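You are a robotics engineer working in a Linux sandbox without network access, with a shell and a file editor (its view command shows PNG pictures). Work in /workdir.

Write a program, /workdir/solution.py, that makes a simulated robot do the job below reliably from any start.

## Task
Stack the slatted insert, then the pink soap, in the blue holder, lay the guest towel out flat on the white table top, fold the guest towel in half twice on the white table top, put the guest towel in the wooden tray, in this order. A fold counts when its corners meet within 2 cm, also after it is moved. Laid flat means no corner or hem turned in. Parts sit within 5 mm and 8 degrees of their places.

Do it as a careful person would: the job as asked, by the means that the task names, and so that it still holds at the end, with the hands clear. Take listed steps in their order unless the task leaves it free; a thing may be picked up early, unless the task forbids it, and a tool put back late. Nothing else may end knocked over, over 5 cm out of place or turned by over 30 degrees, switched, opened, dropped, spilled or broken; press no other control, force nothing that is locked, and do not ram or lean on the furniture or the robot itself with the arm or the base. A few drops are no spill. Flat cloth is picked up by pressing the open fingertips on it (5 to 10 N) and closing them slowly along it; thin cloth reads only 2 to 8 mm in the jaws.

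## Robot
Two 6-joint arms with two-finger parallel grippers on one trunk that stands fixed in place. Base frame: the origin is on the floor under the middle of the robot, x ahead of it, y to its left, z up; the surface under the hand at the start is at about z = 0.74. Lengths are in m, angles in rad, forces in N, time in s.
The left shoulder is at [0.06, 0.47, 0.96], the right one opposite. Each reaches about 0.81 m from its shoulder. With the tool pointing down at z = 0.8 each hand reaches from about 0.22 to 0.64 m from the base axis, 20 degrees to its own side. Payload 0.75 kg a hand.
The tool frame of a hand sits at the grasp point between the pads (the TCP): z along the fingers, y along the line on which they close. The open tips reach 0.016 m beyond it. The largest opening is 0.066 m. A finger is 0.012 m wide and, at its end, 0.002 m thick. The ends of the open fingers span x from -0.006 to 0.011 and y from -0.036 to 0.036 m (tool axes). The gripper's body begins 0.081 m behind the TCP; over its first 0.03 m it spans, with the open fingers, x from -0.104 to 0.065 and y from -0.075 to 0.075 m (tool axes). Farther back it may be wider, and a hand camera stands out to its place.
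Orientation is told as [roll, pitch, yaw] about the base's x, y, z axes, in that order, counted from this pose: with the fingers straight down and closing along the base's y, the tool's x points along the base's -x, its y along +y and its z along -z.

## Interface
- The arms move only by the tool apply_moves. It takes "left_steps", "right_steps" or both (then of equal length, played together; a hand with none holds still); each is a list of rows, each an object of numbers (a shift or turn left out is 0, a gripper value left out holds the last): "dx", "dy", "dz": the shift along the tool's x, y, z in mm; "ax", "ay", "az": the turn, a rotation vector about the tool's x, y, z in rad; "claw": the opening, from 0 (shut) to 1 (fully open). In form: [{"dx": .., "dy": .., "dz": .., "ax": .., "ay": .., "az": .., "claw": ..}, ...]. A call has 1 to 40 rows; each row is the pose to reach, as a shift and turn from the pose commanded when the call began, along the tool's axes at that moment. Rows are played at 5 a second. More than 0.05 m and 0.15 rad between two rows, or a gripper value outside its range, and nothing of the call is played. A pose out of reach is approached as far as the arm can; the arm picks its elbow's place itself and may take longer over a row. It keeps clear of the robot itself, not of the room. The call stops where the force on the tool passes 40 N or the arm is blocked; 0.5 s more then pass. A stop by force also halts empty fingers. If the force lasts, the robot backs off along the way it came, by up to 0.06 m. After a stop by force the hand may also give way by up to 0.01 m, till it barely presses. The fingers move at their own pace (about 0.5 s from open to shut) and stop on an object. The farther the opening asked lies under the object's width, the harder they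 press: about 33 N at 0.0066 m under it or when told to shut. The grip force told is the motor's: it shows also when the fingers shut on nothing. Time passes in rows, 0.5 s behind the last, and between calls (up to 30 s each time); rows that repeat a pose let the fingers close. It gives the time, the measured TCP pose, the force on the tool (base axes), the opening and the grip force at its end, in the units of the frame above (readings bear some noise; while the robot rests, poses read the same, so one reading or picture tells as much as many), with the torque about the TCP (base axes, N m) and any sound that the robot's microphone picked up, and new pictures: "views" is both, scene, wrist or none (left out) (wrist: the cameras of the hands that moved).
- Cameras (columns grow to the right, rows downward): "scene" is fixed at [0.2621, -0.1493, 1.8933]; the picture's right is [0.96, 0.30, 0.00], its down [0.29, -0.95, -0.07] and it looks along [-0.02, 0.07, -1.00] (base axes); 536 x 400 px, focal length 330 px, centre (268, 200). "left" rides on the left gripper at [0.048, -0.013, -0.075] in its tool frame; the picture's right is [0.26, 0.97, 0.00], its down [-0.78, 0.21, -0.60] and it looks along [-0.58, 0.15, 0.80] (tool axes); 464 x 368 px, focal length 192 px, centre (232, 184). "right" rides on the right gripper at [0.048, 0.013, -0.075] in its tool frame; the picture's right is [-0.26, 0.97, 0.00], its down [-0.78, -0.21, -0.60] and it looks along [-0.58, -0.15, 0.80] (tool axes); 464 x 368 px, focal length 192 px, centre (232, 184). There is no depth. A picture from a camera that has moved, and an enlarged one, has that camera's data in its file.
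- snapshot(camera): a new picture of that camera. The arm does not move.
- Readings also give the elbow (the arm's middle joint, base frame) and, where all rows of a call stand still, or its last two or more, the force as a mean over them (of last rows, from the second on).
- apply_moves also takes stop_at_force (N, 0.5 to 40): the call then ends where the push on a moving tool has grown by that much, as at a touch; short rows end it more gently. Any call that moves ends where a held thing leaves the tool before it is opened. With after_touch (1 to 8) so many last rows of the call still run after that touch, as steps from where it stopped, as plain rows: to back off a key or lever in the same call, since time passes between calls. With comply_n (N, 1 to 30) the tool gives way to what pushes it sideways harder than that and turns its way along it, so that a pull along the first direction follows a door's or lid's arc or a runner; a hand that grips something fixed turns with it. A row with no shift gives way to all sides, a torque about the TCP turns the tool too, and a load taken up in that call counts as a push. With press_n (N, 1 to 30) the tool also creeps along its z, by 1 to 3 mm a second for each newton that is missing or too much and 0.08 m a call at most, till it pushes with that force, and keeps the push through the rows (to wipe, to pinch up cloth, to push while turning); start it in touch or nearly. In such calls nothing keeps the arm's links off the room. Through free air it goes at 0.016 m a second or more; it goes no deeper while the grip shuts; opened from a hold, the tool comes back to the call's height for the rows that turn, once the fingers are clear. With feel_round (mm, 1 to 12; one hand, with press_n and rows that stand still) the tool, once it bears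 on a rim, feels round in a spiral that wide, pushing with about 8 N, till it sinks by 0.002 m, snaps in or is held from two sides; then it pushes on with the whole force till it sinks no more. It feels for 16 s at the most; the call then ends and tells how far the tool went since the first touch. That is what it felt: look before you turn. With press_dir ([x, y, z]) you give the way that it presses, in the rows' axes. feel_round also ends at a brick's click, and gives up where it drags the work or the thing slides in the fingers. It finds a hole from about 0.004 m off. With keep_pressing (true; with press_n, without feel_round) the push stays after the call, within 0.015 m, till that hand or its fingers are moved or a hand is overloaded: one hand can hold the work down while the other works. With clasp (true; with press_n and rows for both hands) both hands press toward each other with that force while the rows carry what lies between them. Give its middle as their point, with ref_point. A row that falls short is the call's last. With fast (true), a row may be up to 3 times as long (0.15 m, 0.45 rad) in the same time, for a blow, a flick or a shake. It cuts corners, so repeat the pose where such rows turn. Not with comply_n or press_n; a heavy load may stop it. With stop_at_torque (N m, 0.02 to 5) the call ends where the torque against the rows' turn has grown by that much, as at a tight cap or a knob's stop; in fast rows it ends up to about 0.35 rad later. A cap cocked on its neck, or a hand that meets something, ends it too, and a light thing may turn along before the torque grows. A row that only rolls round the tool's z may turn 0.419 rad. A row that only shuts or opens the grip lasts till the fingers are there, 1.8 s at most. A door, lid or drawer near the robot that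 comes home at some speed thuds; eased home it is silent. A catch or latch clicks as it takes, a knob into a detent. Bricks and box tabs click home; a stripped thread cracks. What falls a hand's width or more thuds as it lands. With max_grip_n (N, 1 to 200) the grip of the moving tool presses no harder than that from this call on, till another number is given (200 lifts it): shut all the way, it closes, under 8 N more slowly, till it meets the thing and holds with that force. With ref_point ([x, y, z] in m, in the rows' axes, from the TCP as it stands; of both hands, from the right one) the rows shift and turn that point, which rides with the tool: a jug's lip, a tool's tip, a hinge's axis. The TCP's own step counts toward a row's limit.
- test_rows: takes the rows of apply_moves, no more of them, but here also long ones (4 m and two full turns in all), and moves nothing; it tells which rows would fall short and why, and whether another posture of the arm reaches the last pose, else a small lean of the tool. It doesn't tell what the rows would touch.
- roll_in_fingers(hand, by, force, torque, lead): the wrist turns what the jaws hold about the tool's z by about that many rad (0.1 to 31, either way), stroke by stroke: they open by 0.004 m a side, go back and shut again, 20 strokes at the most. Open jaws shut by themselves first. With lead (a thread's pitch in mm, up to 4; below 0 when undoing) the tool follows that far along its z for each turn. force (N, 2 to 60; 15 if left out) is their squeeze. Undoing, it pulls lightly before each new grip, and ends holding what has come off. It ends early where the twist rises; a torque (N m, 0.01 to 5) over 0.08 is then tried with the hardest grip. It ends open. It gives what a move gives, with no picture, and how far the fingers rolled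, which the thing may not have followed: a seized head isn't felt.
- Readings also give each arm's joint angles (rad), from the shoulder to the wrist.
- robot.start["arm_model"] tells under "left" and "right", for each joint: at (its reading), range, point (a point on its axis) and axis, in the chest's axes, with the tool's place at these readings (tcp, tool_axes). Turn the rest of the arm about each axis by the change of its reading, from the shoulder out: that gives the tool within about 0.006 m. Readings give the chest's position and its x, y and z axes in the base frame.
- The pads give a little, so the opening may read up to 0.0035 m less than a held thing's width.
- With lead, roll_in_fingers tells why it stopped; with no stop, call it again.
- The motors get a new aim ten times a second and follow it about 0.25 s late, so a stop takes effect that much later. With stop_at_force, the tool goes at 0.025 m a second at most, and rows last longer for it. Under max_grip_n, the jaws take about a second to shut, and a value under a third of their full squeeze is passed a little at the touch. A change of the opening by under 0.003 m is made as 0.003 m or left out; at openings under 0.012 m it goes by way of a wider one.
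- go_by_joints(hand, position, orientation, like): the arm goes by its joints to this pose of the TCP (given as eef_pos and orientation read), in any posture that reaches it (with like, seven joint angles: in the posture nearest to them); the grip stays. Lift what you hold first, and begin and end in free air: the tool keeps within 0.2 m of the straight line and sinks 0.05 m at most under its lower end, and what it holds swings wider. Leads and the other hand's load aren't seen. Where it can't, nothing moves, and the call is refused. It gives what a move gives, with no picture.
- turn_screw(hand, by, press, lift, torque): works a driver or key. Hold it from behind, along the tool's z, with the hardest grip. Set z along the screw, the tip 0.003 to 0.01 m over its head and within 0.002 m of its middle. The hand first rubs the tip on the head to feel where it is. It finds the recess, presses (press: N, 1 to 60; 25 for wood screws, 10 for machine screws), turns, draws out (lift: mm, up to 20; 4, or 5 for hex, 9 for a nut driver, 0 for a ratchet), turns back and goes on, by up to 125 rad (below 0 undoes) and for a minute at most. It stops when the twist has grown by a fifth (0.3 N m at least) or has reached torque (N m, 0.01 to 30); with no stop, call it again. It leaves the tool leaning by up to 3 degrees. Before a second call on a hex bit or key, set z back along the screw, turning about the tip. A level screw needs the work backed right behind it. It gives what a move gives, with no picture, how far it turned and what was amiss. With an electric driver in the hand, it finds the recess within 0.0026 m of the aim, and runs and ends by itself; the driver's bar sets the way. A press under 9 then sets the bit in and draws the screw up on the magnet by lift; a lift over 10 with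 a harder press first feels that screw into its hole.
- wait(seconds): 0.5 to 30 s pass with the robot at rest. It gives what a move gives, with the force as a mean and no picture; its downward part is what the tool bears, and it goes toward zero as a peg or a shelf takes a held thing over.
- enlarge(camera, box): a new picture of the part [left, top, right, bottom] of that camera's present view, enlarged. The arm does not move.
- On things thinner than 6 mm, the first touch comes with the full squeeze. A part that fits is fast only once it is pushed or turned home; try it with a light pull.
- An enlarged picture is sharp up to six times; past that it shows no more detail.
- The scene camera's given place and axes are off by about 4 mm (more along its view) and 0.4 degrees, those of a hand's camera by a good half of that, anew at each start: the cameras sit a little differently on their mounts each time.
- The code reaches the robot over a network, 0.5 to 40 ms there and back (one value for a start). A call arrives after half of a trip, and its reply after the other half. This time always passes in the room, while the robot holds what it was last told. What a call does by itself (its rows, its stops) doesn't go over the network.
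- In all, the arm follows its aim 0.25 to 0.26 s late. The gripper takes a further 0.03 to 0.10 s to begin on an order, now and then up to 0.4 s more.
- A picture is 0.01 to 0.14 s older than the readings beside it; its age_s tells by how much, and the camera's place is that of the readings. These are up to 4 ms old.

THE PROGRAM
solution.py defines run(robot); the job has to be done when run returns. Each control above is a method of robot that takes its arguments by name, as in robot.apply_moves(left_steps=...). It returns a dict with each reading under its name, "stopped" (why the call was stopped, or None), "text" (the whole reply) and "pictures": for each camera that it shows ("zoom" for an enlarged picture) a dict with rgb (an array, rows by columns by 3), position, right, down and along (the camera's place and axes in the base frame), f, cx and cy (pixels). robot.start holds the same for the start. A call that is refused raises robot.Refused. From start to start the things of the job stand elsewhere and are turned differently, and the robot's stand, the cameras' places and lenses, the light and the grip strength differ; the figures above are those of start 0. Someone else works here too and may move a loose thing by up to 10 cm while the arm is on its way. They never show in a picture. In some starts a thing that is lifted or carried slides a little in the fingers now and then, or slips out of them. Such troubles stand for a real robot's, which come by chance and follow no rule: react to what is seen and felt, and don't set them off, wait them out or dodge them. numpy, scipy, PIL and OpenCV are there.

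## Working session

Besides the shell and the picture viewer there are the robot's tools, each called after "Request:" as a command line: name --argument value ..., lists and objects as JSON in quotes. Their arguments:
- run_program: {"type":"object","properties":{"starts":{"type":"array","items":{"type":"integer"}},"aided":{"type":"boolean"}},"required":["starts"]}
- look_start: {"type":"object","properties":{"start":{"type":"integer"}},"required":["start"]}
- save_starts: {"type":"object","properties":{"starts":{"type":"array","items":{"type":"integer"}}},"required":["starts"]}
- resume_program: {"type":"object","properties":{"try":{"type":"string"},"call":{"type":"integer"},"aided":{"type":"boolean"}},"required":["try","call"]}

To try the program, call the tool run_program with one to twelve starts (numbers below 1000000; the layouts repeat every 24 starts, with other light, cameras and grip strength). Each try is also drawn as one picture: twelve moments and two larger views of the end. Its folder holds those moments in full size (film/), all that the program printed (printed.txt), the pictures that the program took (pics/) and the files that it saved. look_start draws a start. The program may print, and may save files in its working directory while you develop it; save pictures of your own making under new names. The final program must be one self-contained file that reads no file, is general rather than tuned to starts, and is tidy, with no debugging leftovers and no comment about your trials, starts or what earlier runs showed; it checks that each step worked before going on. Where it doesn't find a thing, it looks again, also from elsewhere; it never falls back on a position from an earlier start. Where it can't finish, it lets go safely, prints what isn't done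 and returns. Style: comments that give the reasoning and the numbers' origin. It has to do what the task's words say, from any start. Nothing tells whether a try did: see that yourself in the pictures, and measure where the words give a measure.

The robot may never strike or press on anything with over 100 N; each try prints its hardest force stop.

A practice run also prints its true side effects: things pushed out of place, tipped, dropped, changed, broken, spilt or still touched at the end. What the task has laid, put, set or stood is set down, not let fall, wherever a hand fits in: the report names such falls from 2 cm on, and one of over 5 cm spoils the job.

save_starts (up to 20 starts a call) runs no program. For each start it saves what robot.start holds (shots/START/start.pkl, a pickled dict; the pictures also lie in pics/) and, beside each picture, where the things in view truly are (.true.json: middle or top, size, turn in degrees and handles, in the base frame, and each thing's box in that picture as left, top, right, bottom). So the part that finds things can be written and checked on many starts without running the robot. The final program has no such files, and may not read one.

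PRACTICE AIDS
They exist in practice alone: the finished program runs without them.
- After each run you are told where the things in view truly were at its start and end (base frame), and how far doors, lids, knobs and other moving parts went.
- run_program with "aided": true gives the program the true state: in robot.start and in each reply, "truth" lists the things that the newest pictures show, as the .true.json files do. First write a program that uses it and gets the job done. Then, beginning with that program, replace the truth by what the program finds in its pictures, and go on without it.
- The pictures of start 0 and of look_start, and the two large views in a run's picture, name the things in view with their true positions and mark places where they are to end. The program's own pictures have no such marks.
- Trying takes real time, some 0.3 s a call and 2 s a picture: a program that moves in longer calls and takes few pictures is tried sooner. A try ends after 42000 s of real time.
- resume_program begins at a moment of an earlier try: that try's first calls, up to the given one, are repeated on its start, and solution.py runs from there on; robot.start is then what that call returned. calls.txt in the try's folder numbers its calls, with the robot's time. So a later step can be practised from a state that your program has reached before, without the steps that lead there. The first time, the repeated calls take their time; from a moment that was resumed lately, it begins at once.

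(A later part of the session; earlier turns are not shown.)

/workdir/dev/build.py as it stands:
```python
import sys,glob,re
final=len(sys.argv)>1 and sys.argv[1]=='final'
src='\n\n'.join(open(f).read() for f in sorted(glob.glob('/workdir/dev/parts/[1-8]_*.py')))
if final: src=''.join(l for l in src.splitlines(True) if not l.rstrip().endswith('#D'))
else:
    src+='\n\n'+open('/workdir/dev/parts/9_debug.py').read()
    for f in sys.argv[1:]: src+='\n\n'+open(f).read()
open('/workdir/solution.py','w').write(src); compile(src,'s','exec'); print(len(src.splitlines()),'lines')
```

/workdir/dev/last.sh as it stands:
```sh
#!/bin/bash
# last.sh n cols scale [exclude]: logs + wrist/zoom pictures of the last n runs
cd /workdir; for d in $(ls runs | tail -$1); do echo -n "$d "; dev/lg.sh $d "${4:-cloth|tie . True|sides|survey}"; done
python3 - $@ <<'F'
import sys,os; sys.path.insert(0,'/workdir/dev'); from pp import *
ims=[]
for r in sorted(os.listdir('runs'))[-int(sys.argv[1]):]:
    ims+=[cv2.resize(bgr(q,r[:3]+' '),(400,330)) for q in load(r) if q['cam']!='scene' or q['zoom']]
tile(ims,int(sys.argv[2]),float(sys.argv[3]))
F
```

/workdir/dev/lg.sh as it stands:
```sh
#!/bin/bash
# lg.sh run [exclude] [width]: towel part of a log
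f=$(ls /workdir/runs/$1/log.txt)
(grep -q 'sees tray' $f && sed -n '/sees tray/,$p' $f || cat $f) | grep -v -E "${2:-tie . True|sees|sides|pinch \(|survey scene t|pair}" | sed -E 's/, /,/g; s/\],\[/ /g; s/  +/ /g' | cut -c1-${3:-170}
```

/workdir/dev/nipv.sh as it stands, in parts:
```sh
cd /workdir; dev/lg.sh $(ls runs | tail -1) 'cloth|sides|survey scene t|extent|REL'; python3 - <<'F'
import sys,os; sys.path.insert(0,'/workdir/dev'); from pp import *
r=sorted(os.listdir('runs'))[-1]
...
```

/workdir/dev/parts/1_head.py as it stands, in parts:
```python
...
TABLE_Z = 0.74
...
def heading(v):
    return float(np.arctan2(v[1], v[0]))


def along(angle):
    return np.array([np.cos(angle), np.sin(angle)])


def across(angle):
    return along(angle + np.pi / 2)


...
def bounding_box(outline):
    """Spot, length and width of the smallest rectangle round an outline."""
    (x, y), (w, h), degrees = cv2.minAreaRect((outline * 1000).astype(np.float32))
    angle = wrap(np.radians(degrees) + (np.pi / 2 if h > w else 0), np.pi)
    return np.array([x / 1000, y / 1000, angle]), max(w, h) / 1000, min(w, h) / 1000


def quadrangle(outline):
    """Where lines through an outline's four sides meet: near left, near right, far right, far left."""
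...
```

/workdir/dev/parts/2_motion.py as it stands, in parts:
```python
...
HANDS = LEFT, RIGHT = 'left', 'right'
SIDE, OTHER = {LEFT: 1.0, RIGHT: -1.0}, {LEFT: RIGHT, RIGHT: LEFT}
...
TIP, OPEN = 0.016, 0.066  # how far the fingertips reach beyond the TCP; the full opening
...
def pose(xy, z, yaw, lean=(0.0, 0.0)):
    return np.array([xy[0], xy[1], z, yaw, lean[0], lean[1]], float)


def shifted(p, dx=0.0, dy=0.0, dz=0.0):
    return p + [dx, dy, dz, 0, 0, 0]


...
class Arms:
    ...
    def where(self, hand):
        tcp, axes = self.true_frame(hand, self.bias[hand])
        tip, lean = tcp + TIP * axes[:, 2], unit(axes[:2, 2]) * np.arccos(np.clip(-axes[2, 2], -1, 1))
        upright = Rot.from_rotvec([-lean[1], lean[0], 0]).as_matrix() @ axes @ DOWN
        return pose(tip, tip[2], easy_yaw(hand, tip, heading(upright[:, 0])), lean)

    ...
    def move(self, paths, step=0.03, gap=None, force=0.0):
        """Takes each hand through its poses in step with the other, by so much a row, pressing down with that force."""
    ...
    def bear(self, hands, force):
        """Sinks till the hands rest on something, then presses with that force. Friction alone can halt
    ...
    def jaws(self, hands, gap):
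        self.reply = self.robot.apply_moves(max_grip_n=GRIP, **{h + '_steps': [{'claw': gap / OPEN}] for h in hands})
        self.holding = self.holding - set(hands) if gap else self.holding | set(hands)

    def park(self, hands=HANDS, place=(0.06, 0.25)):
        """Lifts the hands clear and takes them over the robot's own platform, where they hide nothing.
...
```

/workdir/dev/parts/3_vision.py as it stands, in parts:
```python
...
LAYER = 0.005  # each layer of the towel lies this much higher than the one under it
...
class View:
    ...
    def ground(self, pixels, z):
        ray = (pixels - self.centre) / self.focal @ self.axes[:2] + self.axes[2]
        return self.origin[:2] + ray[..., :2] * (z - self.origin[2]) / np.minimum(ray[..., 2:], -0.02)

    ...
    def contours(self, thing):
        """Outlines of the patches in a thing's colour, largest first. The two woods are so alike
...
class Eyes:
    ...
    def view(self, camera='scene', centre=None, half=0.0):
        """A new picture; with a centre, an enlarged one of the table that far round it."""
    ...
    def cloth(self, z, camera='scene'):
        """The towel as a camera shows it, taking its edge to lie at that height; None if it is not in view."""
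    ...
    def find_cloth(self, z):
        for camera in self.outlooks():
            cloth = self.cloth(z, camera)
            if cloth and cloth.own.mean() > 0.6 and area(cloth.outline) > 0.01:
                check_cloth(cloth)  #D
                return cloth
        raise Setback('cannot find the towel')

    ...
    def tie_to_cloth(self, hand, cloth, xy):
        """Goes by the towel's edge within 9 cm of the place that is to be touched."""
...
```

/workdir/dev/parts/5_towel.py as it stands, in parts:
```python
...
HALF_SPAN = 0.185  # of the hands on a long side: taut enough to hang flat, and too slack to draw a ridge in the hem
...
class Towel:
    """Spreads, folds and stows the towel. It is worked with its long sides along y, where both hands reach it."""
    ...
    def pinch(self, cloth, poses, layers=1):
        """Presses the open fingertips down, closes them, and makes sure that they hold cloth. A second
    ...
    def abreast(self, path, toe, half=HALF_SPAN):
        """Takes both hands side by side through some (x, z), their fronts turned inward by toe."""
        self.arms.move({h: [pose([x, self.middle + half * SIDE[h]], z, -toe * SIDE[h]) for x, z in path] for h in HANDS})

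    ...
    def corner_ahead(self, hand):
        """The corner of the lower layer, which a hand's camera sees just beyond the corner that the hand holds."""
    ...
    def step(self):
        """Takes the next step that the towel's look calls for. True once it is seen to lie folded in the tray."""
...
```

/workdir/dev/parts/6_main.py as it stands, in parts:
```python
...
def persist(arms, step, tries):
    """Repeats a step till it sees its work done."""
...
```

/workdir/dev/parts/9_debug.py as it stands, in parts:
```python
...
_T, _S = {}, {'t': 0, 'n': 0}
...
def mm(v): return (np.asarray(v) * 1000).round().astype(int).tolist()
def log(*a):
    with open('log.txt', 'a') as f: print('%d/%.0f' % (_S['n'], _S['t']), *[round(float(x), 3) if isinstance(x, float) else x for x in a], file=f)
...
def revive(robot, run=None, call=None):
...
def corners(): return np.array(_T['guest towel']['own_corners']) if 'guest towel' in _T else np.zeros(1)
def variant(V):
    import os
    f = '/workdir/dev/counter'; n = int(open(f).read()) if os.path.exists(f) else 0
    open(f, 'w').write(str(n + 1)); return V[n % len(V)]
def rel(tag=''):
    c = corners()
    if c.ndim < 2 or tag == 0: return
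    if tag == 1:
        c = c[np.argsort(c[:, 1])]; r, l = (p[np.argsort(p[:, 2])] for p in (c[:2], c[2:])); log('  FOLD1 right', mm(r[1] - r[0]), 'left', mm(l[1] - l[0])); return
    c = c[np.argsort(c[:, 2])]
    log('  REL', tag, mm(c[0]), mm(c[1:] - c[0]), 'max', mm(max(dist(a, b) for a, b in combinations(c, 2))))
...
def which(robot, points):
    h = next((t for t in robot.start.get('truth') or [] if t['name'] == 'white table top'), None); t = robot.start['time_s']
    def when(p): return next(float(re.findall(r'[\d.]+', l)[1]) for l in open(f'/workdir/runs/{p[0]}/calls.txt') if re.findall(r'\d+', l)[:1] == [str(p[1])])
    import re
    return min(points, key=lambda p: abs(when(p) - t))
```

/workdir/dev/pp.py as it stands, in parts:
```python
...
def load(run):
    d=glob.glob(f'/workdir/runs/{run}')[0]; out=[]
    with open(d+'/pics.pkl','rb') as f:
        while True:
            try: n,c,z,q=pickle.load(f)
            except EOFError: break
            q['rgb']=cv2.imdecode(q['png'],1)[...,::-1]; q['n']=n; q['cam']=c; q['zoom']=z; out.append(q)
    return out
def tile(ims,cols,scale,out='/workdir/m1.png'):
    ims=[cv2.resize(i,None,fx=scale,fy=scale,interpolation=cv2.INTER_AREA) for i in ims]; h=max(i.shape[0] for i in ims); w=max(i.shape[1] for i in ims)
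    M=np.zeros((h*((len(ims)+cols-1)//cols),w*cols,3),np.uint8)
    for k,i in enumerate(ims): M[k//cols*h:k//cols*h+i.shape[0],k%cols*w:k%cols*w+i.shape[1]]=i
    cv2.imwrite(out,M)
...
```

```bash
cd /workdir; cat > dev/f1v.py <<'F'
"f1v.py run:call ... : flat, two wrist views, strip"
import sys; sys.path.insert(0,'/workdir/dev'); from pp import *
ims=[]
for a in sys.argv[1:]:
    r,n=a.split(':'); n=int(n); P=[q for q in load(r.replace('s','_start')) if q['n']<=n]
    Z=[q for q in P if q['zoom']][-2:]; W=[q for q in P if q['cam']!='scene'][-2:]
    ims+=[cv2.resize(bgr(q,r[3:]+' '),(350,320)) for q in [Z[0]]+W+[Z[1]]]
tile(ims,4,1)
F
python3 dev/f1v.py 155s1:219 155s1:434 155s4:298 155s14:259 155s9:316; for s in 1 4 14 9; do grep -h lower runs/155_start$s/log.txt | sed 's/, /,/g'; done
```

```text
210/297   lower [[427,244],[417,-143]] [[410,238,743],[399,-147,743],[417,-149,827],[416,244,814]]
425/637   lower [[445,258],[463,-126]] [[413,-140,816],[415,242,819],[450,253,743],[446,-136,743]]
289/418   lower [[432,190],[441,-196]] [[412,-192,811],[418,192,817],[423,189,743],[445,-198,743]]
250/372   lower [[450,333],[494,-59]] [[494,-61,747],[453,334,745],[417,319,818],[412,-64,824]]
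307/444   lower [[448,235],[451,-159]] [[413,-152,824],[414,235,817],[449,248,749],[451,-149,743]]
608/879   lower [[449,233],[444,-165]] [[413,-152,822],[410,227,816],[451,244,743],[444,-154,743]]
```

View /workdir/m1.png

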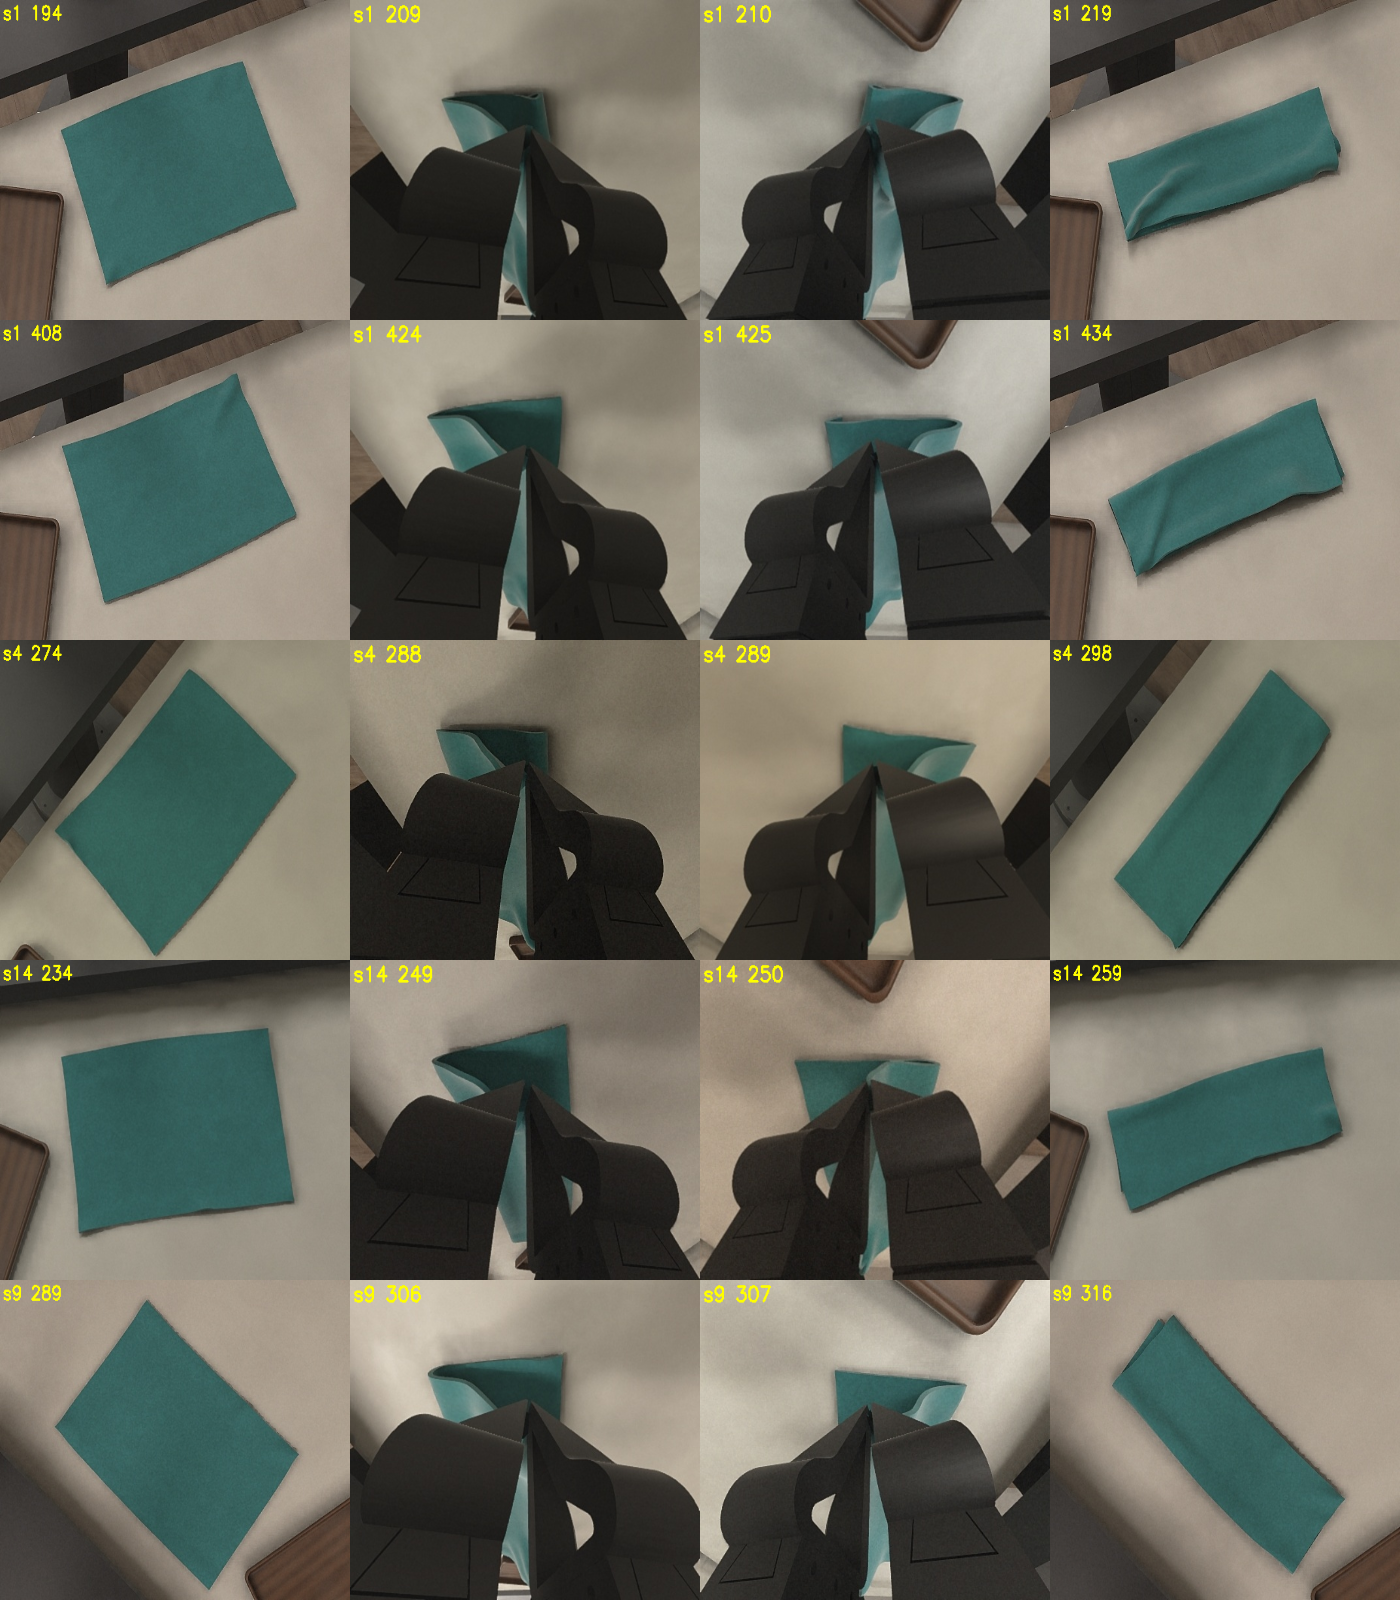

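```bash
cd /workdir; python3 dev/pp.py 6 0.48 155s1:242z,457z,512z 155s2:306z,324z,346z 155s5:232z,250z,272z 155s9:617z,636z,653z 155s10:235z,254z,277z 155s18:351z,374z 155s21:277z; for s in 1 2 4 5 9 10 14 18 21; do echo -n "s$s: "; grep -h -A1 -E "pinch \('l', \[[0-9]+, [0-9]+, 746" runs/155_start$s/log.txt | grep -v '^--' | sed -E "s/.*\], (\[.*\]), ([0-9.-]+)\)/\1 \2/; s/.*gaps//; s/.*!!.*/lost/; s/, /,/g" | head -8 | tr '\n' ' '; echo; done; echo old; grep -h -A2 -E "pinch \('l', \[[0-9]+, [0-9]+, 746" runs/13[567]_*/log.txt | grep -E 'pinch|gaps' | sed -E "s/.*\], (\[.*\]), ([0-9.-]+)\)/\1 \2/; s/.*gaps//; s/, /,/g" | tr '\n' ' '
```

```text
s1: [1,3,4] 17.4  [97] [1,3,4] 16.1  [121] 
s2: [2,2,8] 15.7  [55] [1,2,8] 16.8  [82] 
s4: [2,4,6] 15.3  [67] [2,4,8] 15.1  [103] 
s5: [1,3,4] 17.2  [57] [2,3,9] 14.6  [119] 
s9: [0,3,3] 16.9  [32] [0,3,2] 15.3  [58] [-1,5,0] 16.2  [38] [1,2,1] 16.9  [85] 
s10: [1,2,0] 18.2  [59] [1,3,3] 17.6  [122] 
s14: [0,2,5] 16.8  [122] 
s18: [0,3,5] 15.3  [70] 
s21: [1,3,7] 15.1  [119] 
old
[0,2,9] 18.8  [114] [0,1,4] 19.5  [110] [0,3,2] 13.4  [99] [-1,4,-3] 17.3  [87] [0,4,5] 17.7  [122] [2,1,6] 13.4  [81] 
```

View /workdir/m1.png

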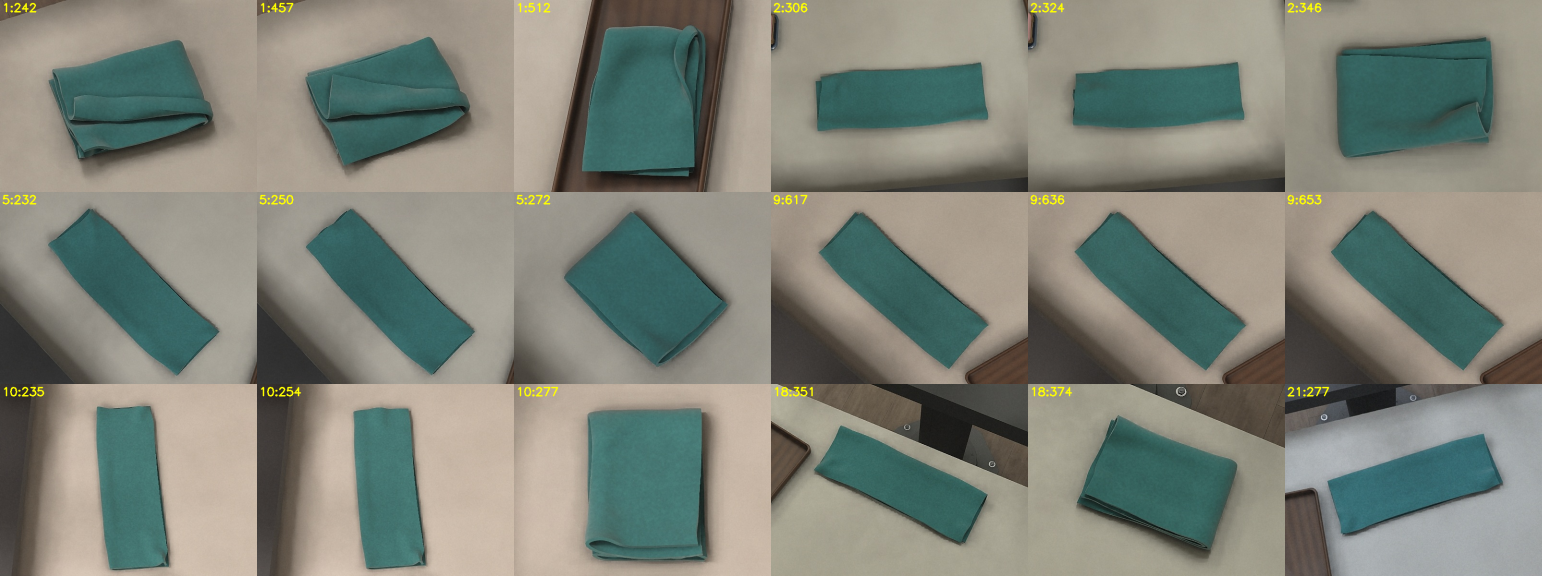

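```bash
cd /workdir; cp -r dev/parts dev/parts_155; python3 - <<'F'
import sys; sys.path.insert(0,'dev'); from ed import sub
sub(3,'''cloth, xy):
        """Goes by the towel's edge within 9 cm of''','''cloth, xy, radius=0.09):
        """Goes by the towel's edge within a radius of''',"axis=1) < 0.09) & cloth","axis=1) < radius) & cloth")
sub(5,"""        self.abreast([(0.48, 0.82), (0.42, 1.03), (0.50, 1.03)], toe)
…        lower = {""","""        path = [(0.225, 0.82), (0.17, 1.03), (0.29, 1.03), (0.29, 1.03), (0.28, 1.0), (0.25, 0.985), (0.11, 0.98),
                (0.05, 0.945), (0.025, 0.89), (0.035, 0.85), (0.07, 0.825), (0.10, 0.81)]
        self.abreast([(self.near + x, z) for x, z in path], toe)
""")
F
cat > dev/x12.py <<'F'
PTS = [('155_start1', 193), ('155_start4', 273), ('155_start14', 233), ('155_start9', 288)]
def tent(self, cloth):
    arms = self.arms
    near_left, near_right, far_right, far_left = quad = quadrangle(cloth.outline)
    middle, way = quad.mean(0), heading(near_left + far_left - near_right - far_right)
    def on_strip(ahead, z, lean=0.0):
        return pose(middle + along(way) * ahead, z, way - np.pi / 2, -along(way) * lean)
    arms.move({LEFT: shifted(on_strip(0, 0.86), dx=-0.04)}, gap=OPEN)
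    self.eyes.tie_to_cloth(LEFT, cloth, middle, 0.25)
    self.pinch(cloth, {LEFT: on_strip(0, TABLE_Z + 0.006)}, layers=2)
    arms.move({LEFT: on_strip(0, 0.96)}, step=.02)
    arms.move({RIGHT: pose(middle + [-0.10, -0.27], 0.84, 1.2, along(1.2) * .7)}); self.eyes.view(RIGHT); log('  hang', mm(corners() - arms.where(LEFT)[:3]))
    arms.move({LEFT: [on_strip(*s) for s in ((0, .925), (.025, .905), (.14, .90))]}, step=.02); self.eyes.view(RIGHT); arms.park([RIGHT])
    arms.move({LEFT: [on_strip(*s) for s in ((.19, .86, .3), (.25, .79, .7), (.27, .765, .85))]}, step=.02)
    self.eyes.view(LEFT); rel(2)
    arms.jaws([LEFT], 0.035)
    arms.move({LEFT: [on_strip(.30, .79, .85), on_strip(.32, .88, .4)]}, step=0.015)
Towel.fold_across = tent
def run(robot):
    arms, eyes, towel, stack = revive(robot, *which(robot, PTS))
    persist(arms, towel.step, 2 - towel.folds)
    eyes.find_cloth(.755); rel(2)
F
python3 dev/build.py dev/x12.py
```

```text
1397 lines
```

Request:
resume_program --try "155_start1" --call 193 --aided true

```text
start 1: the program ran to its end; ended at 342 s after 48 calls; force stops 0; side effects: none; picture: runs/156_start1/film.png
truly, at the start (base frame, m): soap holder middle [0.607, 0.377, 0.748], turned -10.0 degrees; slatted insert middle [0.487, 0.048, 0.748], turned 59.0 degrees; guest soap middle [0.547, 0.273, 0.753], turned -18.0 degrees; guest towel middle [0.348, 0.312, 0.758], its own corners [[0.358, 0.41, 0.743], [0.3, 0.293, 0.743], [0.268, 0.207, 0.756], [0.443, 0.414, 0.743]], 34% lying open; white table top top [0.57, 0.03, 0.74], turned -90.0 degrees; towel tray top [0.477, -0.329, 0.746], turned -116.0 degrees; wooden tray middle [0.477, -0.329, 0.751], turned -116.0 degrees
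truly, at the end (base frame, m): soap holder middle [0.609, 0.385, 0.748], turned -10.0 degrees; slatted insert middle [0.607, 0.384, 0.754], turned -10.0 degrees; guest soap middle [0.608, 0.386, 0.776], turned -11.0 degrees; guest towel middle [0.374, 0.236, 0.749], its own corners [[0.365, 0.381, 0.743], [0.358, 0.047, 0.743], [0.369, 0.017, 0.747], [0.399, 0.36, 0.743]], 50% lying open; white table top top [0.57, 0.03, 0.74], turned -90.0 degrees; towel tray top [0.477, -0.329, 0.746], turned -116.0 degrees
```

```bash
cd /workdir; dev/last.sh 1 6 0.66 'cloth|sides|survey|bear'
```

```text
156_start1 199/278 tie l True [0,-1,0,-1,1,-1] rest [0,1] 47
200/278 tie r True [0,0,0,-3,0,0] rest [0,1] 43
206/284 pinch ('l',[520,237,740,-2359,0,0 -3,2,-1],8.2) ('r',[519,-127,740,2354,0,0 -1,-2,1],6.9)
208/289 gaps [25,39]
211/298 lower [[376,245 360,-139]] [[378,243,743 360,-154,743 361,-147,827 362,243,813]]
220/308 FOLD1 right [34,6,15] left [-37,14,0]
222/311 tie l True [0,2,-1,7,-2,-3] rest [1,2] 46
228/317 pinch ('l',[270,242,740,-814,0,0 -1,4,-1],11.2)
230/321 gaps [22]
234/334 span (417,[368,23],1767)
241/342 REL 2 [365,381,743] [[-7,-334,0 34,-21,0 4,-364,4]] max 364
```

View /workdir/m1.png

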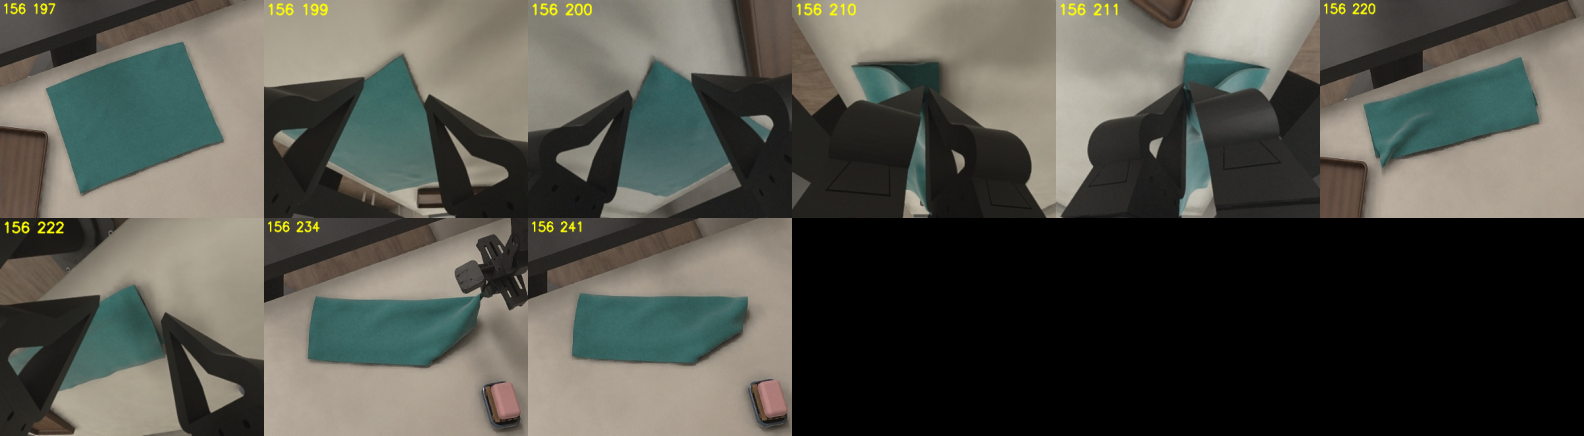

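```bash
cd /workdir; python3 - <<'F'
import sys; sys.path.insert(0,'dev'); from ed import sub
sub(5,"(0.25, 0.985), (0.11, 0.98),\n                (0.05, 0.945), (0.025, 0.89), (0.035, 0.85), (0.07, 0.825), (0.10, 0.81)]","(0.25, 0.985), (0.14, 0.98),\n                (0.09, 0.93), (0.05, 0.86), (0.04, 0.83), (0.07, 0.81), (0.12, 0.80)]")
sub(9,"r, l = (p[np.argsort(p[:, 2])] for p in (c[:2], c[2:]));","r, l = (p[np.argsort(p[:, 3])][:, :3] for p in (c[:2], c[2:]));",
"c = c[np.argsort(c[:, 1])]; r","c = np.c_[c, _S.get('z', c[:, 2])][np.argsort(c[:, 1])]; r")
sub(5,"mm(list(lower.values())), mm(corners()))  #D","mm(list(lower.values())), mm(corners())); _S['z'] = corners()[..., -1]  #D")
F
python3 dev/build.py dev/x12.py
```

```text
1397 lines
```

Request:
resume_program --try "155_start1" --call 193 --aided true

```text
start 1: the program ran to its end; ended at 346 s after 54 calls; force stops 0; side effects: none; picture: runs/157_start1/film.png
truly, at the start (base frame, m): soap holder middle [0.607, 0.377, 0.748], turned -10.0 degrees; slatted insert middle [0.487, 0.048, 0.748], turned 59.0 degrees; guest soap middle [0.547, 0.273, 0.753], turned -18.0 degrees; guest towel middle [0.348, 0.312, 0.758], its own corners [[0.358, 0.41, 0.743], [0.3, 0.293, 0.743], [0.268, 0.207, 0.756], [0.443, 0.414, 0.743]], 34% lying open; white table top top [0.57, 0.03, 0.74], turned -90.0 degrees; towel tray top [0.477, -0.329, 0.746], turned -116.0 degrees; wooden tray middle [0.477, -0.329, 0.751], turned -116.0 degrees
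truly, at the end (base frame, m): soap holder middle [0.609, 0.385, 0.748], turned -10.0 degrees; slatted insert middle [0.607, 0.384, 0.754], turned -10.0 degrees; guest soap middle [0.608, 0.386, 0.776], turned -11.0 degrees; guest towel middle [0.371, 0.234, 0.752], its own corners [[0.413, 0.134, 0.743], [0.424, 0.121, 0.743], [0.438, 0.129, 0.751], [0.447, 0.18, 0.748]], 28% lying open; white table top top [0.57, 0.03, 0.74], turned -90.0 degrees; towel tray top [0.477, -0.329, 0.746], turned -116.0 degrees
```

Request:
resume_program --try "155_start9" --call 288 --aided true

```text
start 9: the program ran to its end; ended at 494 s after 58 calls; force stops 0; side effects: none; picture: runs/158_start9/film.png
truly, at the start (base frame, m): soap holder middle [0.679, 0.233, 0.748], turned 64.0 degrees; slatted insert middle [0.6, 0.363, 0.748], turned 54.0 degrees; guest soap middle [0.387, 0.231, 0.753], turned 150.0 degrees; guest towel middle [0.35, 0.427, 0.762], its own corners [[0.361, 0.525, 0.743], [0.303, 0.405, 0.743], [0.282, 0.377, 0.763], [0.445, 0.513, 0.743]], 26% lying open; white table top top [0.52, 0.08, 0.74], turned -90.0 degrees; towel tray top [0.44, -0.329, 0.746], turned -110.0 degrees; wooden tray middle [0.44, -0.329, 0.751], turned -110.0 degrees
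truly, at the end (base frame, m): soap holder middle [0.576, 0.472, 0.748], turned -5.0 degrees; slatted insert middle [0.576, 0.474, 0.754], turned -5.0 degrees; guest soap middle [0.576, 0.473, 0.776], turned 176.0 degrees; guest towel middle [0.362, 0.25, 0.754], its own corners [[0.432, 0.141, 0.751], [0.438, 0.199, 0.748], [0.401, 0.146, 0.743], [0.412, 0.136, 0.744]], 27% lying open; white table top top [0.52, 0.08, 0.74], turned -90.0 degrees; towel tray top [0.44, -0.329, 0.746], turned -110.0 degrees
```

```bash
cd /workdir; sed -i "s/ or q\['zoom'\]\]/ or q['zoom']][int(os.environ.get('SK',0)):]/" dev/last.sh; SK=3 dev/last.sh 2 6 0.62 'cloth|sides|survey|bear|pinch|tie . True'
```

```text
157_start1 207/288 gaps [25,39]
210/296 lower [[423,245 390,-139]] [[424,244,743 376,-139,743 379,-149,816 380,243,803]]
219/307 FOLD1 right [25,-14,36] left [20,-17,0]
232/322 gaps [120]
235/328 hang [[46,-1,-191 52,-3,-189 72,-27,-178 73,14,-158]]
241/337 REL 2 [413,134,743] [[11,-13,0 34,47,5 25,-4,8]] max 64
247/346 REL 2 [413,134,743] [[11,-13,0 34,46,5 25,-5,8]] max 63
158_start9 304/435 gaps [22,27]
307/444 lower [[418,236 424,-157]] [[378,-154,810 379,237,808 418,249,750 423,-148,747]]
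316/455 FOLD1 right [11,0,11] left [20,-12,-3]
331/471 gaps [115]
334/476 hang [[61,-6,-174 55,24,-160 36,28,-182 44,8,-182]]
340/486 REL 2 [401,146,743] [[11,-10,1 37,53,5 31,-5,8]] max 68
346/494 REL 2 [401,146,743] [[11,-10,1 37,53,5 31,-5,8]] max 68
```

View /workdir/m1.png

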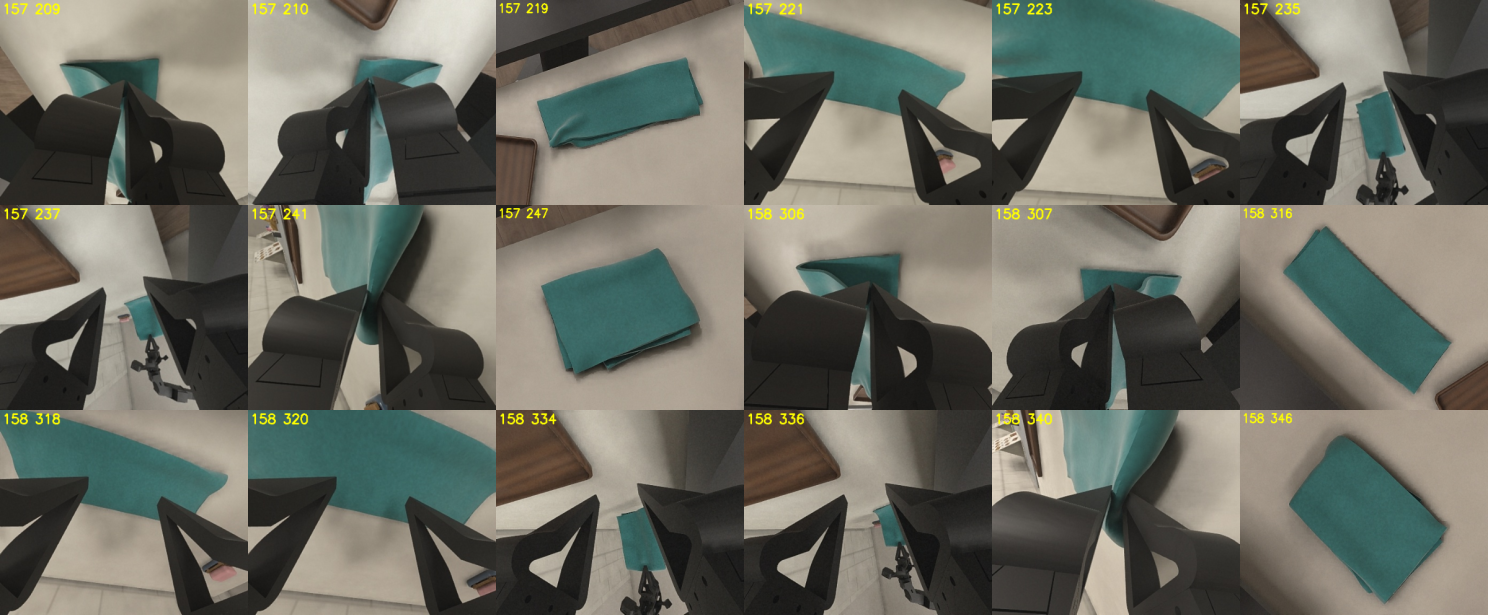

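```bash
cd /workdir; cat > dev/x13.py <<'F'
PTS = [('155_start1', 193), ('155_start4', 273), ('155_start14', 233), ('155_start9', 288)]
def fold1(self, cloth, poses):
    arms = self.arms; toe, toe2, press, short = V = variant(VS); log('V', V)
    self.pinch(cloth, poses)
    path = [(0.225, 0.82), (0.17, 1.03), (0.29, 1.03), (0.29, 1.03), (0.28, 1.0), (0.25, 0.985), (0.14, 0.98), (0.09, 0.93), (0.05, 0.86), (0.04, 0.83)]
    self.abreast([(self.near + x, z) for x, z in path], toe)
    self.abreast([(self.near + x, z) for x, z in [(0.07, 0.81), (0.10, 0.80)]], toe2)
    lower = {h: self.corner_ahead(h) for h in HANDS}; _S['z'] = corners()[..., -1]
    log('  lower', mm(list(lower.values())), mm(corners()))
    middle = (lower[LEFT][1] + lower[RIGHT][1]) / 2
    arms.move({h: [pose([lower[h][0] - short - b, middle + HALF_SPAN * SIDE[h]], z, -toe2 * SIDE[h]) for b, z in ((.02, 0.775), (0, 0.756))] for h in HANDS}, step=0.01)
    if press: arms.bear(HANDS, press)
    for h in HANDS: self.eyes.view(h)
    rel(1)
    arms.jaws(HANDS, 0.05)
    arms.move({h: shifted(arms.aim[h], dz=0.04) for h in HANDS}, step=0.01)
    for h in HANDS: self.eyes.view(h)
Towel.fold_lengthwise = fold1
def run(robot):
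    arms, eyes, towel, stack = revive(robot, *which(robot, PTS))
    towel.step(); eyes.find_cloth(.75); rel(1)
VS = [(2.36, 2.36, 0, .012)] * 2 + [(2.36, 2.36, 2., .012)] * 2
F
echo 0 > dev/counter; python3 dev/build.py dev/x13.py
```

```text
1397 lines
```

Request:
resume_program --try "155_start1" --call 193 --aided true

```text
start 1: the program ran to its end; ended at 308 s after 31 calls; force stops 0; side effects: none; picture: runs/159_start1/film.png
truly, at the start (base frame, m): soap holder middle [0.607, 0.377, 0.748], turned -10.0 degrees; slatted insert middle [0.487, 0.048, 0.748], turned 59.0 degrees; guest soap middle [0.547, 0.273, 0.753], turned -18.0 degrees; guest towel middle [0.348, 0.312, 0.758], its own corners [[0.358, 0.41, 0.743], [0.3, 0.293, 0.743], [0.268, 0.207, 0.756], [0.443, 0.414, 0.743]], 34% lying open; white table top top [0.57, 0.03, 0.74], turned -90.0 degrees; towel tray top [0.477, -0.329, 0.746], turned -116.0 degrees; wooden tray middle [0.477, -0.329, 0.751], turned -116.0 degrees
truly, at the end (base frame, m): soap holder middle [0.609, 0.385, 0.748], turned -10.0 degrees; slatted insert middle [0.607, 0.384, 0.754], turned -10.0 degrees; guest soap middle [0.608, 0.386, 0.776], turned -11.0 degrees; guest towel middle [0.34, 0.045, 0.747], its own corners [[0.415, 0.242, 0.743], [0.396, -0.156, 0.743], [0.389, -0.148, 0.769], [0.421, 0.228, 0.75]], 52% lying open; white table top top [0.57, 0.03, 0.74], turned -90.0 degrees; towel tray top [0.477, -0.329, 0.746], turned -116.0 degrees
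```

Request:
resume_program --try "155_start9" --call 288 --aided true

```text
start 9: the program ran to its end; ended at 455 s after 32 calls; force stops 0; side effects: none; picture: runs/160_start9/film.png
truly, at the start (base frame, m): soap holder middle [0.679, 0.233, 0.748], turned 64.0 degrees; slatted insert middle [0.6, 0.363, 0.748], turned 54.0 degrees; guest soap middle [0.387, 0.231, 0.753], turned 150.0 degrees; guest towel middle [0.35, 0.427, 0.762], its own corners [[0.361, 0.525, 0.743], [0.303, 0.405, 0.743], [0.282, 0.377, 0.763], [0.445, 0.513, 0.743]], 26% lying open; white table top top [0.52, 0.08, 0.74], turned -90.0 degrees; towel tray top [0.44, -0.329, 0.746], turned -110.0 degrees; wooden tray middle [0.44, -0.329, 0.751], turned -110.0 degrees
truly, at the end (base frame, m): soap holder middle [0.576, 0.472, 0.748], turned -5.0 degrees; slatted insert middle [0.576, 0.474, 0.754], turned -5.0 degrees; guest soap middle [0.576, 0.473, 0.776], turned 176.0 degrees; guest towel middle [0.351, 0.052, 0.747], its own corners [[0.425, -0.133, 0.757], [0.401, 0.247, 0.753], [0.418, 0.252, 0.75], [0.432, -0.144, 0.746]], 54% lying open; white table top top [0.52, 0.08, 0.74], turned -90.0 degrees; towel tray top [0.44, -0.329, 0.746], turned -110.0 degrees
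```

Request:
resume_program --try "155_start1" --call 193 --aided true

```text
start 1: the program ran to its end; ended at 319 s after 46 calls; force stops 0; side effects: none; picture: runs/161_start1/film.png
truly, at the start (base frame, m): soap holder middle [0.607, 0.377, 0.748], turned -10.0 degrees; slatted insert middle [0.487, 0.048, 0.748], turned 59.0 degrees; guest soap middle [0.547, 0.273, 0.753], turned -18.0 degrees; guest towel middle [0.348, 0.312, 0.758], its own corners [[0.358, 0.41, 0.743], [0.3, 0.293, 0.743], [0.268, 0.207, 0.756], [0.443, 0.414, 0.743]], 34% lying open; white table top top [0.57, 0.03, 0.74], turned -90.0 degrees; towel tray top [0.477, -0.329, 0.746], turned -116.0 degrees; wooden tray middle [0.477, -0.329, 0.751], turned -116.0 degrees
truly, at the end (base frame, m): soap holder middle [0.609, 0.385, 0.748], turned -10.0 degrees; slatted insert middle [0.607, 0.384, 0.754], turned -10.0 degrees; guest soap middle [0.608, 0.386, 0.776], turned -11.0 degrees; guest towel middle [0.34, 0.051, 0.747], its own corners [[0.4, 0.254, 0.743], [0.406, -0.142, 0.743], [0.398, -0.14, 0.769], [0.416, 0.234, 0.744]], 51% lying open; white table top top [0.57, 0.03, 0.74], turned -90.0 degrees; towel tray top [0.477, -0.329, 0.746], turned -116.0 degrees
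```

Request:
resume_program --try "155_start9" --call 288 --aided true

```text
start 9: the program ran to its end; ended at 462 s after 42 calls; force stops 0; side effects: none; picture: runs/162_start9/film.png
truly, at the start (base frame, m): soap holder middle [0.679, 0.233, 0.748], turned 64.0 degrees; slatted insert middle [0.6, 0.363, 0.748], turned 54.0 degrees; guest soap middle [0.387, 0.231, 0.753], turned 150.0 degrees; guest towel middle [0.35, 0.427, 0.762], its own corners [[0.361, 0.525, 0.743], [0.303, 0.405, 0.743], [0.282, 0.377, 0.763], [0.445, 0.513, 0.743]], 26% lying open; white table top top [0.52, 0.08, 0.74], turned -90.0 degrees; towel tray top [0.44, -0.329, 0.746], turned -110.0 degrees; wooden tray middle [0.44, -0.329, 0.751], turned -110.0 degrees
truly, at the end (base frame, m): soap holder middle [0.576, 0.472, 0.748], turned -5.0 degrees; slatted insert middle [0.576, 0.474, 0.754], turned -5.0 degrees; guest soap middle [0.576, 0.473, 0.776], turned 176.0 degrees; guest towel middle [0.344, 0.051, 0.746], its own corners [[0.419, -0.134, 0.756], [0.404, 0.244, 0.748], [0.407, 0.237, 0.743], [0.417, -0.146, 0.744]], 50% lying open; white table top top [0.52, 0.08, 0.74], turned -90.0 degrees; towel tray top [0.44, -0.329, 0.746], turned -110.0 degrees
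```

```bash
cd /workdir; SK=3 dev/last.sh 4 7 0.56 'cloth|sides|survey|bear|pinch|tie . True'
```

```text
159_start1 197/274 V (2.36,2.36,0,0.012)
208/289 gaps [25,42]
212/297 lower [[413,243 395,-150]] [[415,242,743 396,-156,743 366,-144,816 364,240,803]]
215/300 FOLD1 right [-1,5,28] left [-4,-10,16]
224/308 FOLD1 right [-7,8,26] left [6,-14,7]
160_start9 292/419 V (2.36,2.36,0,0.012)
304/436 gaps [20,25]
308/444 lower [[419,238 433,-153]] [[360,-148,810 359,234,807 417,252,752 432,-143,747]]
311/447 FOLD1 right [-6,8,20] left [-5,-7,11]
320/455 FOLD1 right [-7,11,11] left [-17,-5,3]
161_start1 197/274 V (2.36,2.36,2.0,0.012)
208/289 gaps [25,39]
212/297 lower [[413,244 394,-150]] [[415,242,743 395,-155,743 365,-144,817 364,240,804]]
230/311 FOLD1 right [-1,4,19] left [-1,-10,4]
239/319 FOLD1 right [-8,2,26] left [16,-20,1]
162_start9 292/419 V (2.36,2.36,2.0,0.012)
305/436 gaps [22,25]
309/445 lower [[413,240 434,-151]] [[360,-150,812 360,234,807 411,254,751 433,-142,746]]
321/454 FOLD1 right [-2,8,12] left [-4,-7,5]
330/462 FOLD1 right [2,12,12] left [-3,7,5]
```

View /workdir/m1.png

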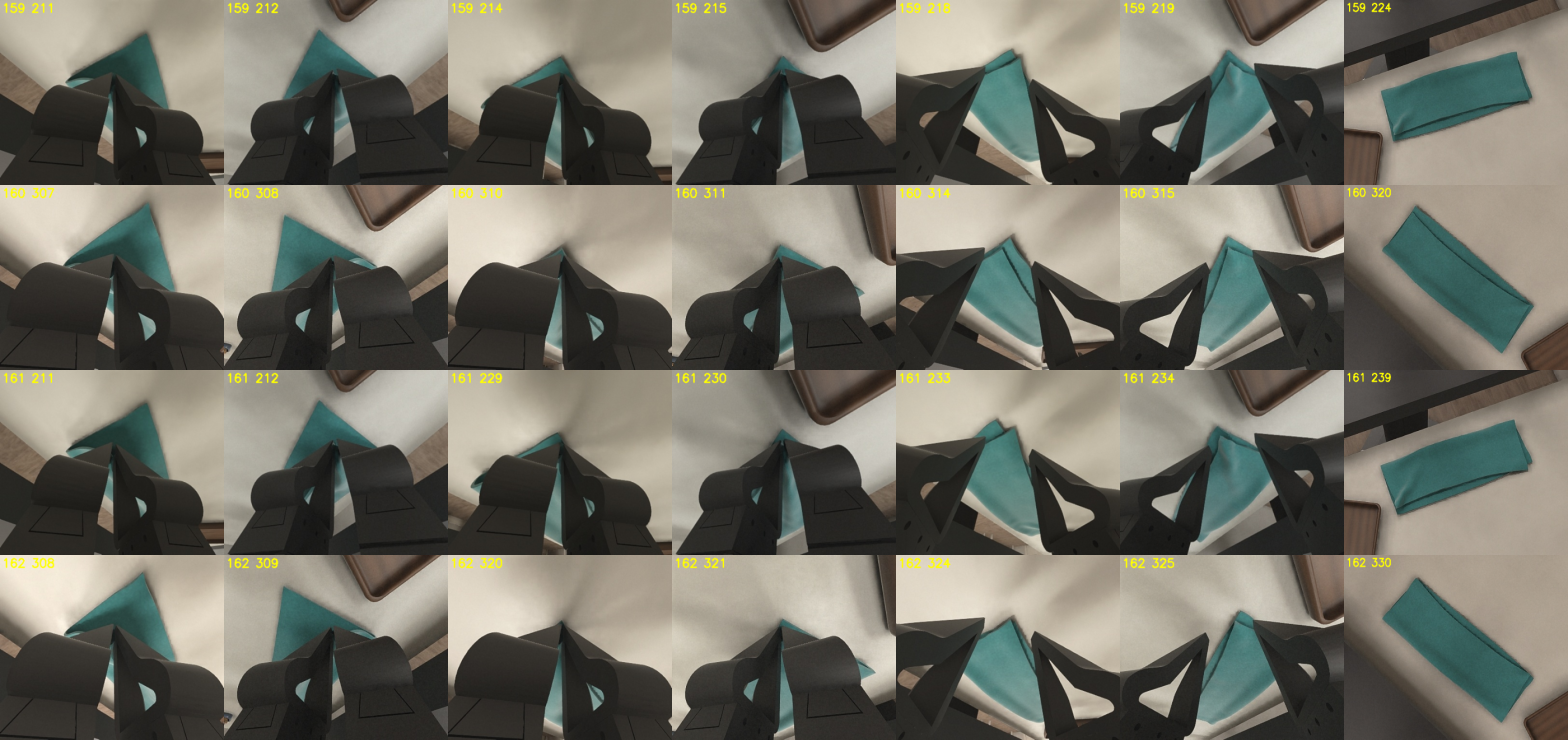

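```bash
cd /workdir; python3 - <<'F'
s=open('dev/x13.py').read()
s=s.replace("""    for h in HANDS: self.eyes.view(h)
    rel(1)""","""    for h in HANDS:
        view, aim = self.eyes.view(h), arms.aim[h]
        seen = view.ground(np.vstack(view.contours('towel')), TABLE_Z + LAYER) - aim[:2]
        seen = seen[(seen[:, 1] * SIDE[h] > -0.02) & (np.linalg.norm(seen, axis=1) < 0.2)]
        log('  w', h, mm([seen[:, 0].min(), seen[:, 0].max(), np.ptp(seen[:, 0])]))
    rel(1)""").replace("""    for h in HANDS: self.eyes.view(h)
Towel""","Towel").replace("eyes.find_cloth(.75); rel(1)","c = eyes.find_cloth(.747); rel(1); widths(c)")
s=s[:s.index('VS = ')]+"""VS = [(1.9, 1.9, 0, .024)]
"""
open('dev/x13.py','w').write(s)
open('dev/parts/9_debug.py','a').write("""def widths(c):
    s, l, w = bounding_box(c.outline); d = (c.outline - s[:2]) @ np.array([along(s[2] % np.pi), across(s[2] % np.pi)]).T
    log('  widths', mm([np.ptp(d[abs(d[:, 0] - k * (l / 2 - .022)) < .006, 1]) for k in (-1, -.8, -.4, 0, .4, .8, 1)]), mm(l))
""")
F
python3 dev/build.py dev/x13.py
```

```text
1403 lines
```

Request:
resume_program --try "155_start1" --call 193 --aided true

```text
start 1: the program ran to its end; ended at 308 s after 29 calls; force stops 0; side effects: none; picture: runs/163_start1/film.png
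truly, at the start (base frame, m): soap holder middle [0.607, 0.377, 0.748], turned -10.0 degrees; slatted insert middle [0.487, 0.048, 0.748], turned 59.0 degrees; guest soap middle [0.547, 0.273, 0.753], turned -18.0 degrees; guest towel middle [0.348, 0.312, 0.758], its own corners [[0.358, 0.41, 0.743], [0.3, 0.293, 0.743], [0.268, 0.207, 0.756], [0.443, 0.414, 0.743]], 34% lying open; white table top top [0.57, 0.03, 0.74], turned -90.0 degrees; towel tray top [0.477, -0.329, 0.746], turned -116.0 degrees; wooden tray middle [0.477, -0.329, 0.751], turned -116.0 degrees
truly, at the end (base frame, m): soap holder middle [0.609, 0.385, 0.748], turned -10.0 degrees; slatted insert middle [0.607, 0.384, 0.754], turned -10.0 degrees; guest soap middle [0.608, 0.386, 0.776], turned -11.0 degrees; guest towel middle [0.342, 0.048, 0.747], its own corners [[0.421, 0.244, 0.743], [0.406, -0.153, 0.743], [0.39, -0.144, 0.768], [0.409, 0.232, 0.751]], 55% lying open; white table top top [0.57, 0.03, 0.74], turned -90.0 degrees; towel tray top [0.477, -0.329, 0.746], turned -116.0 degrees
```

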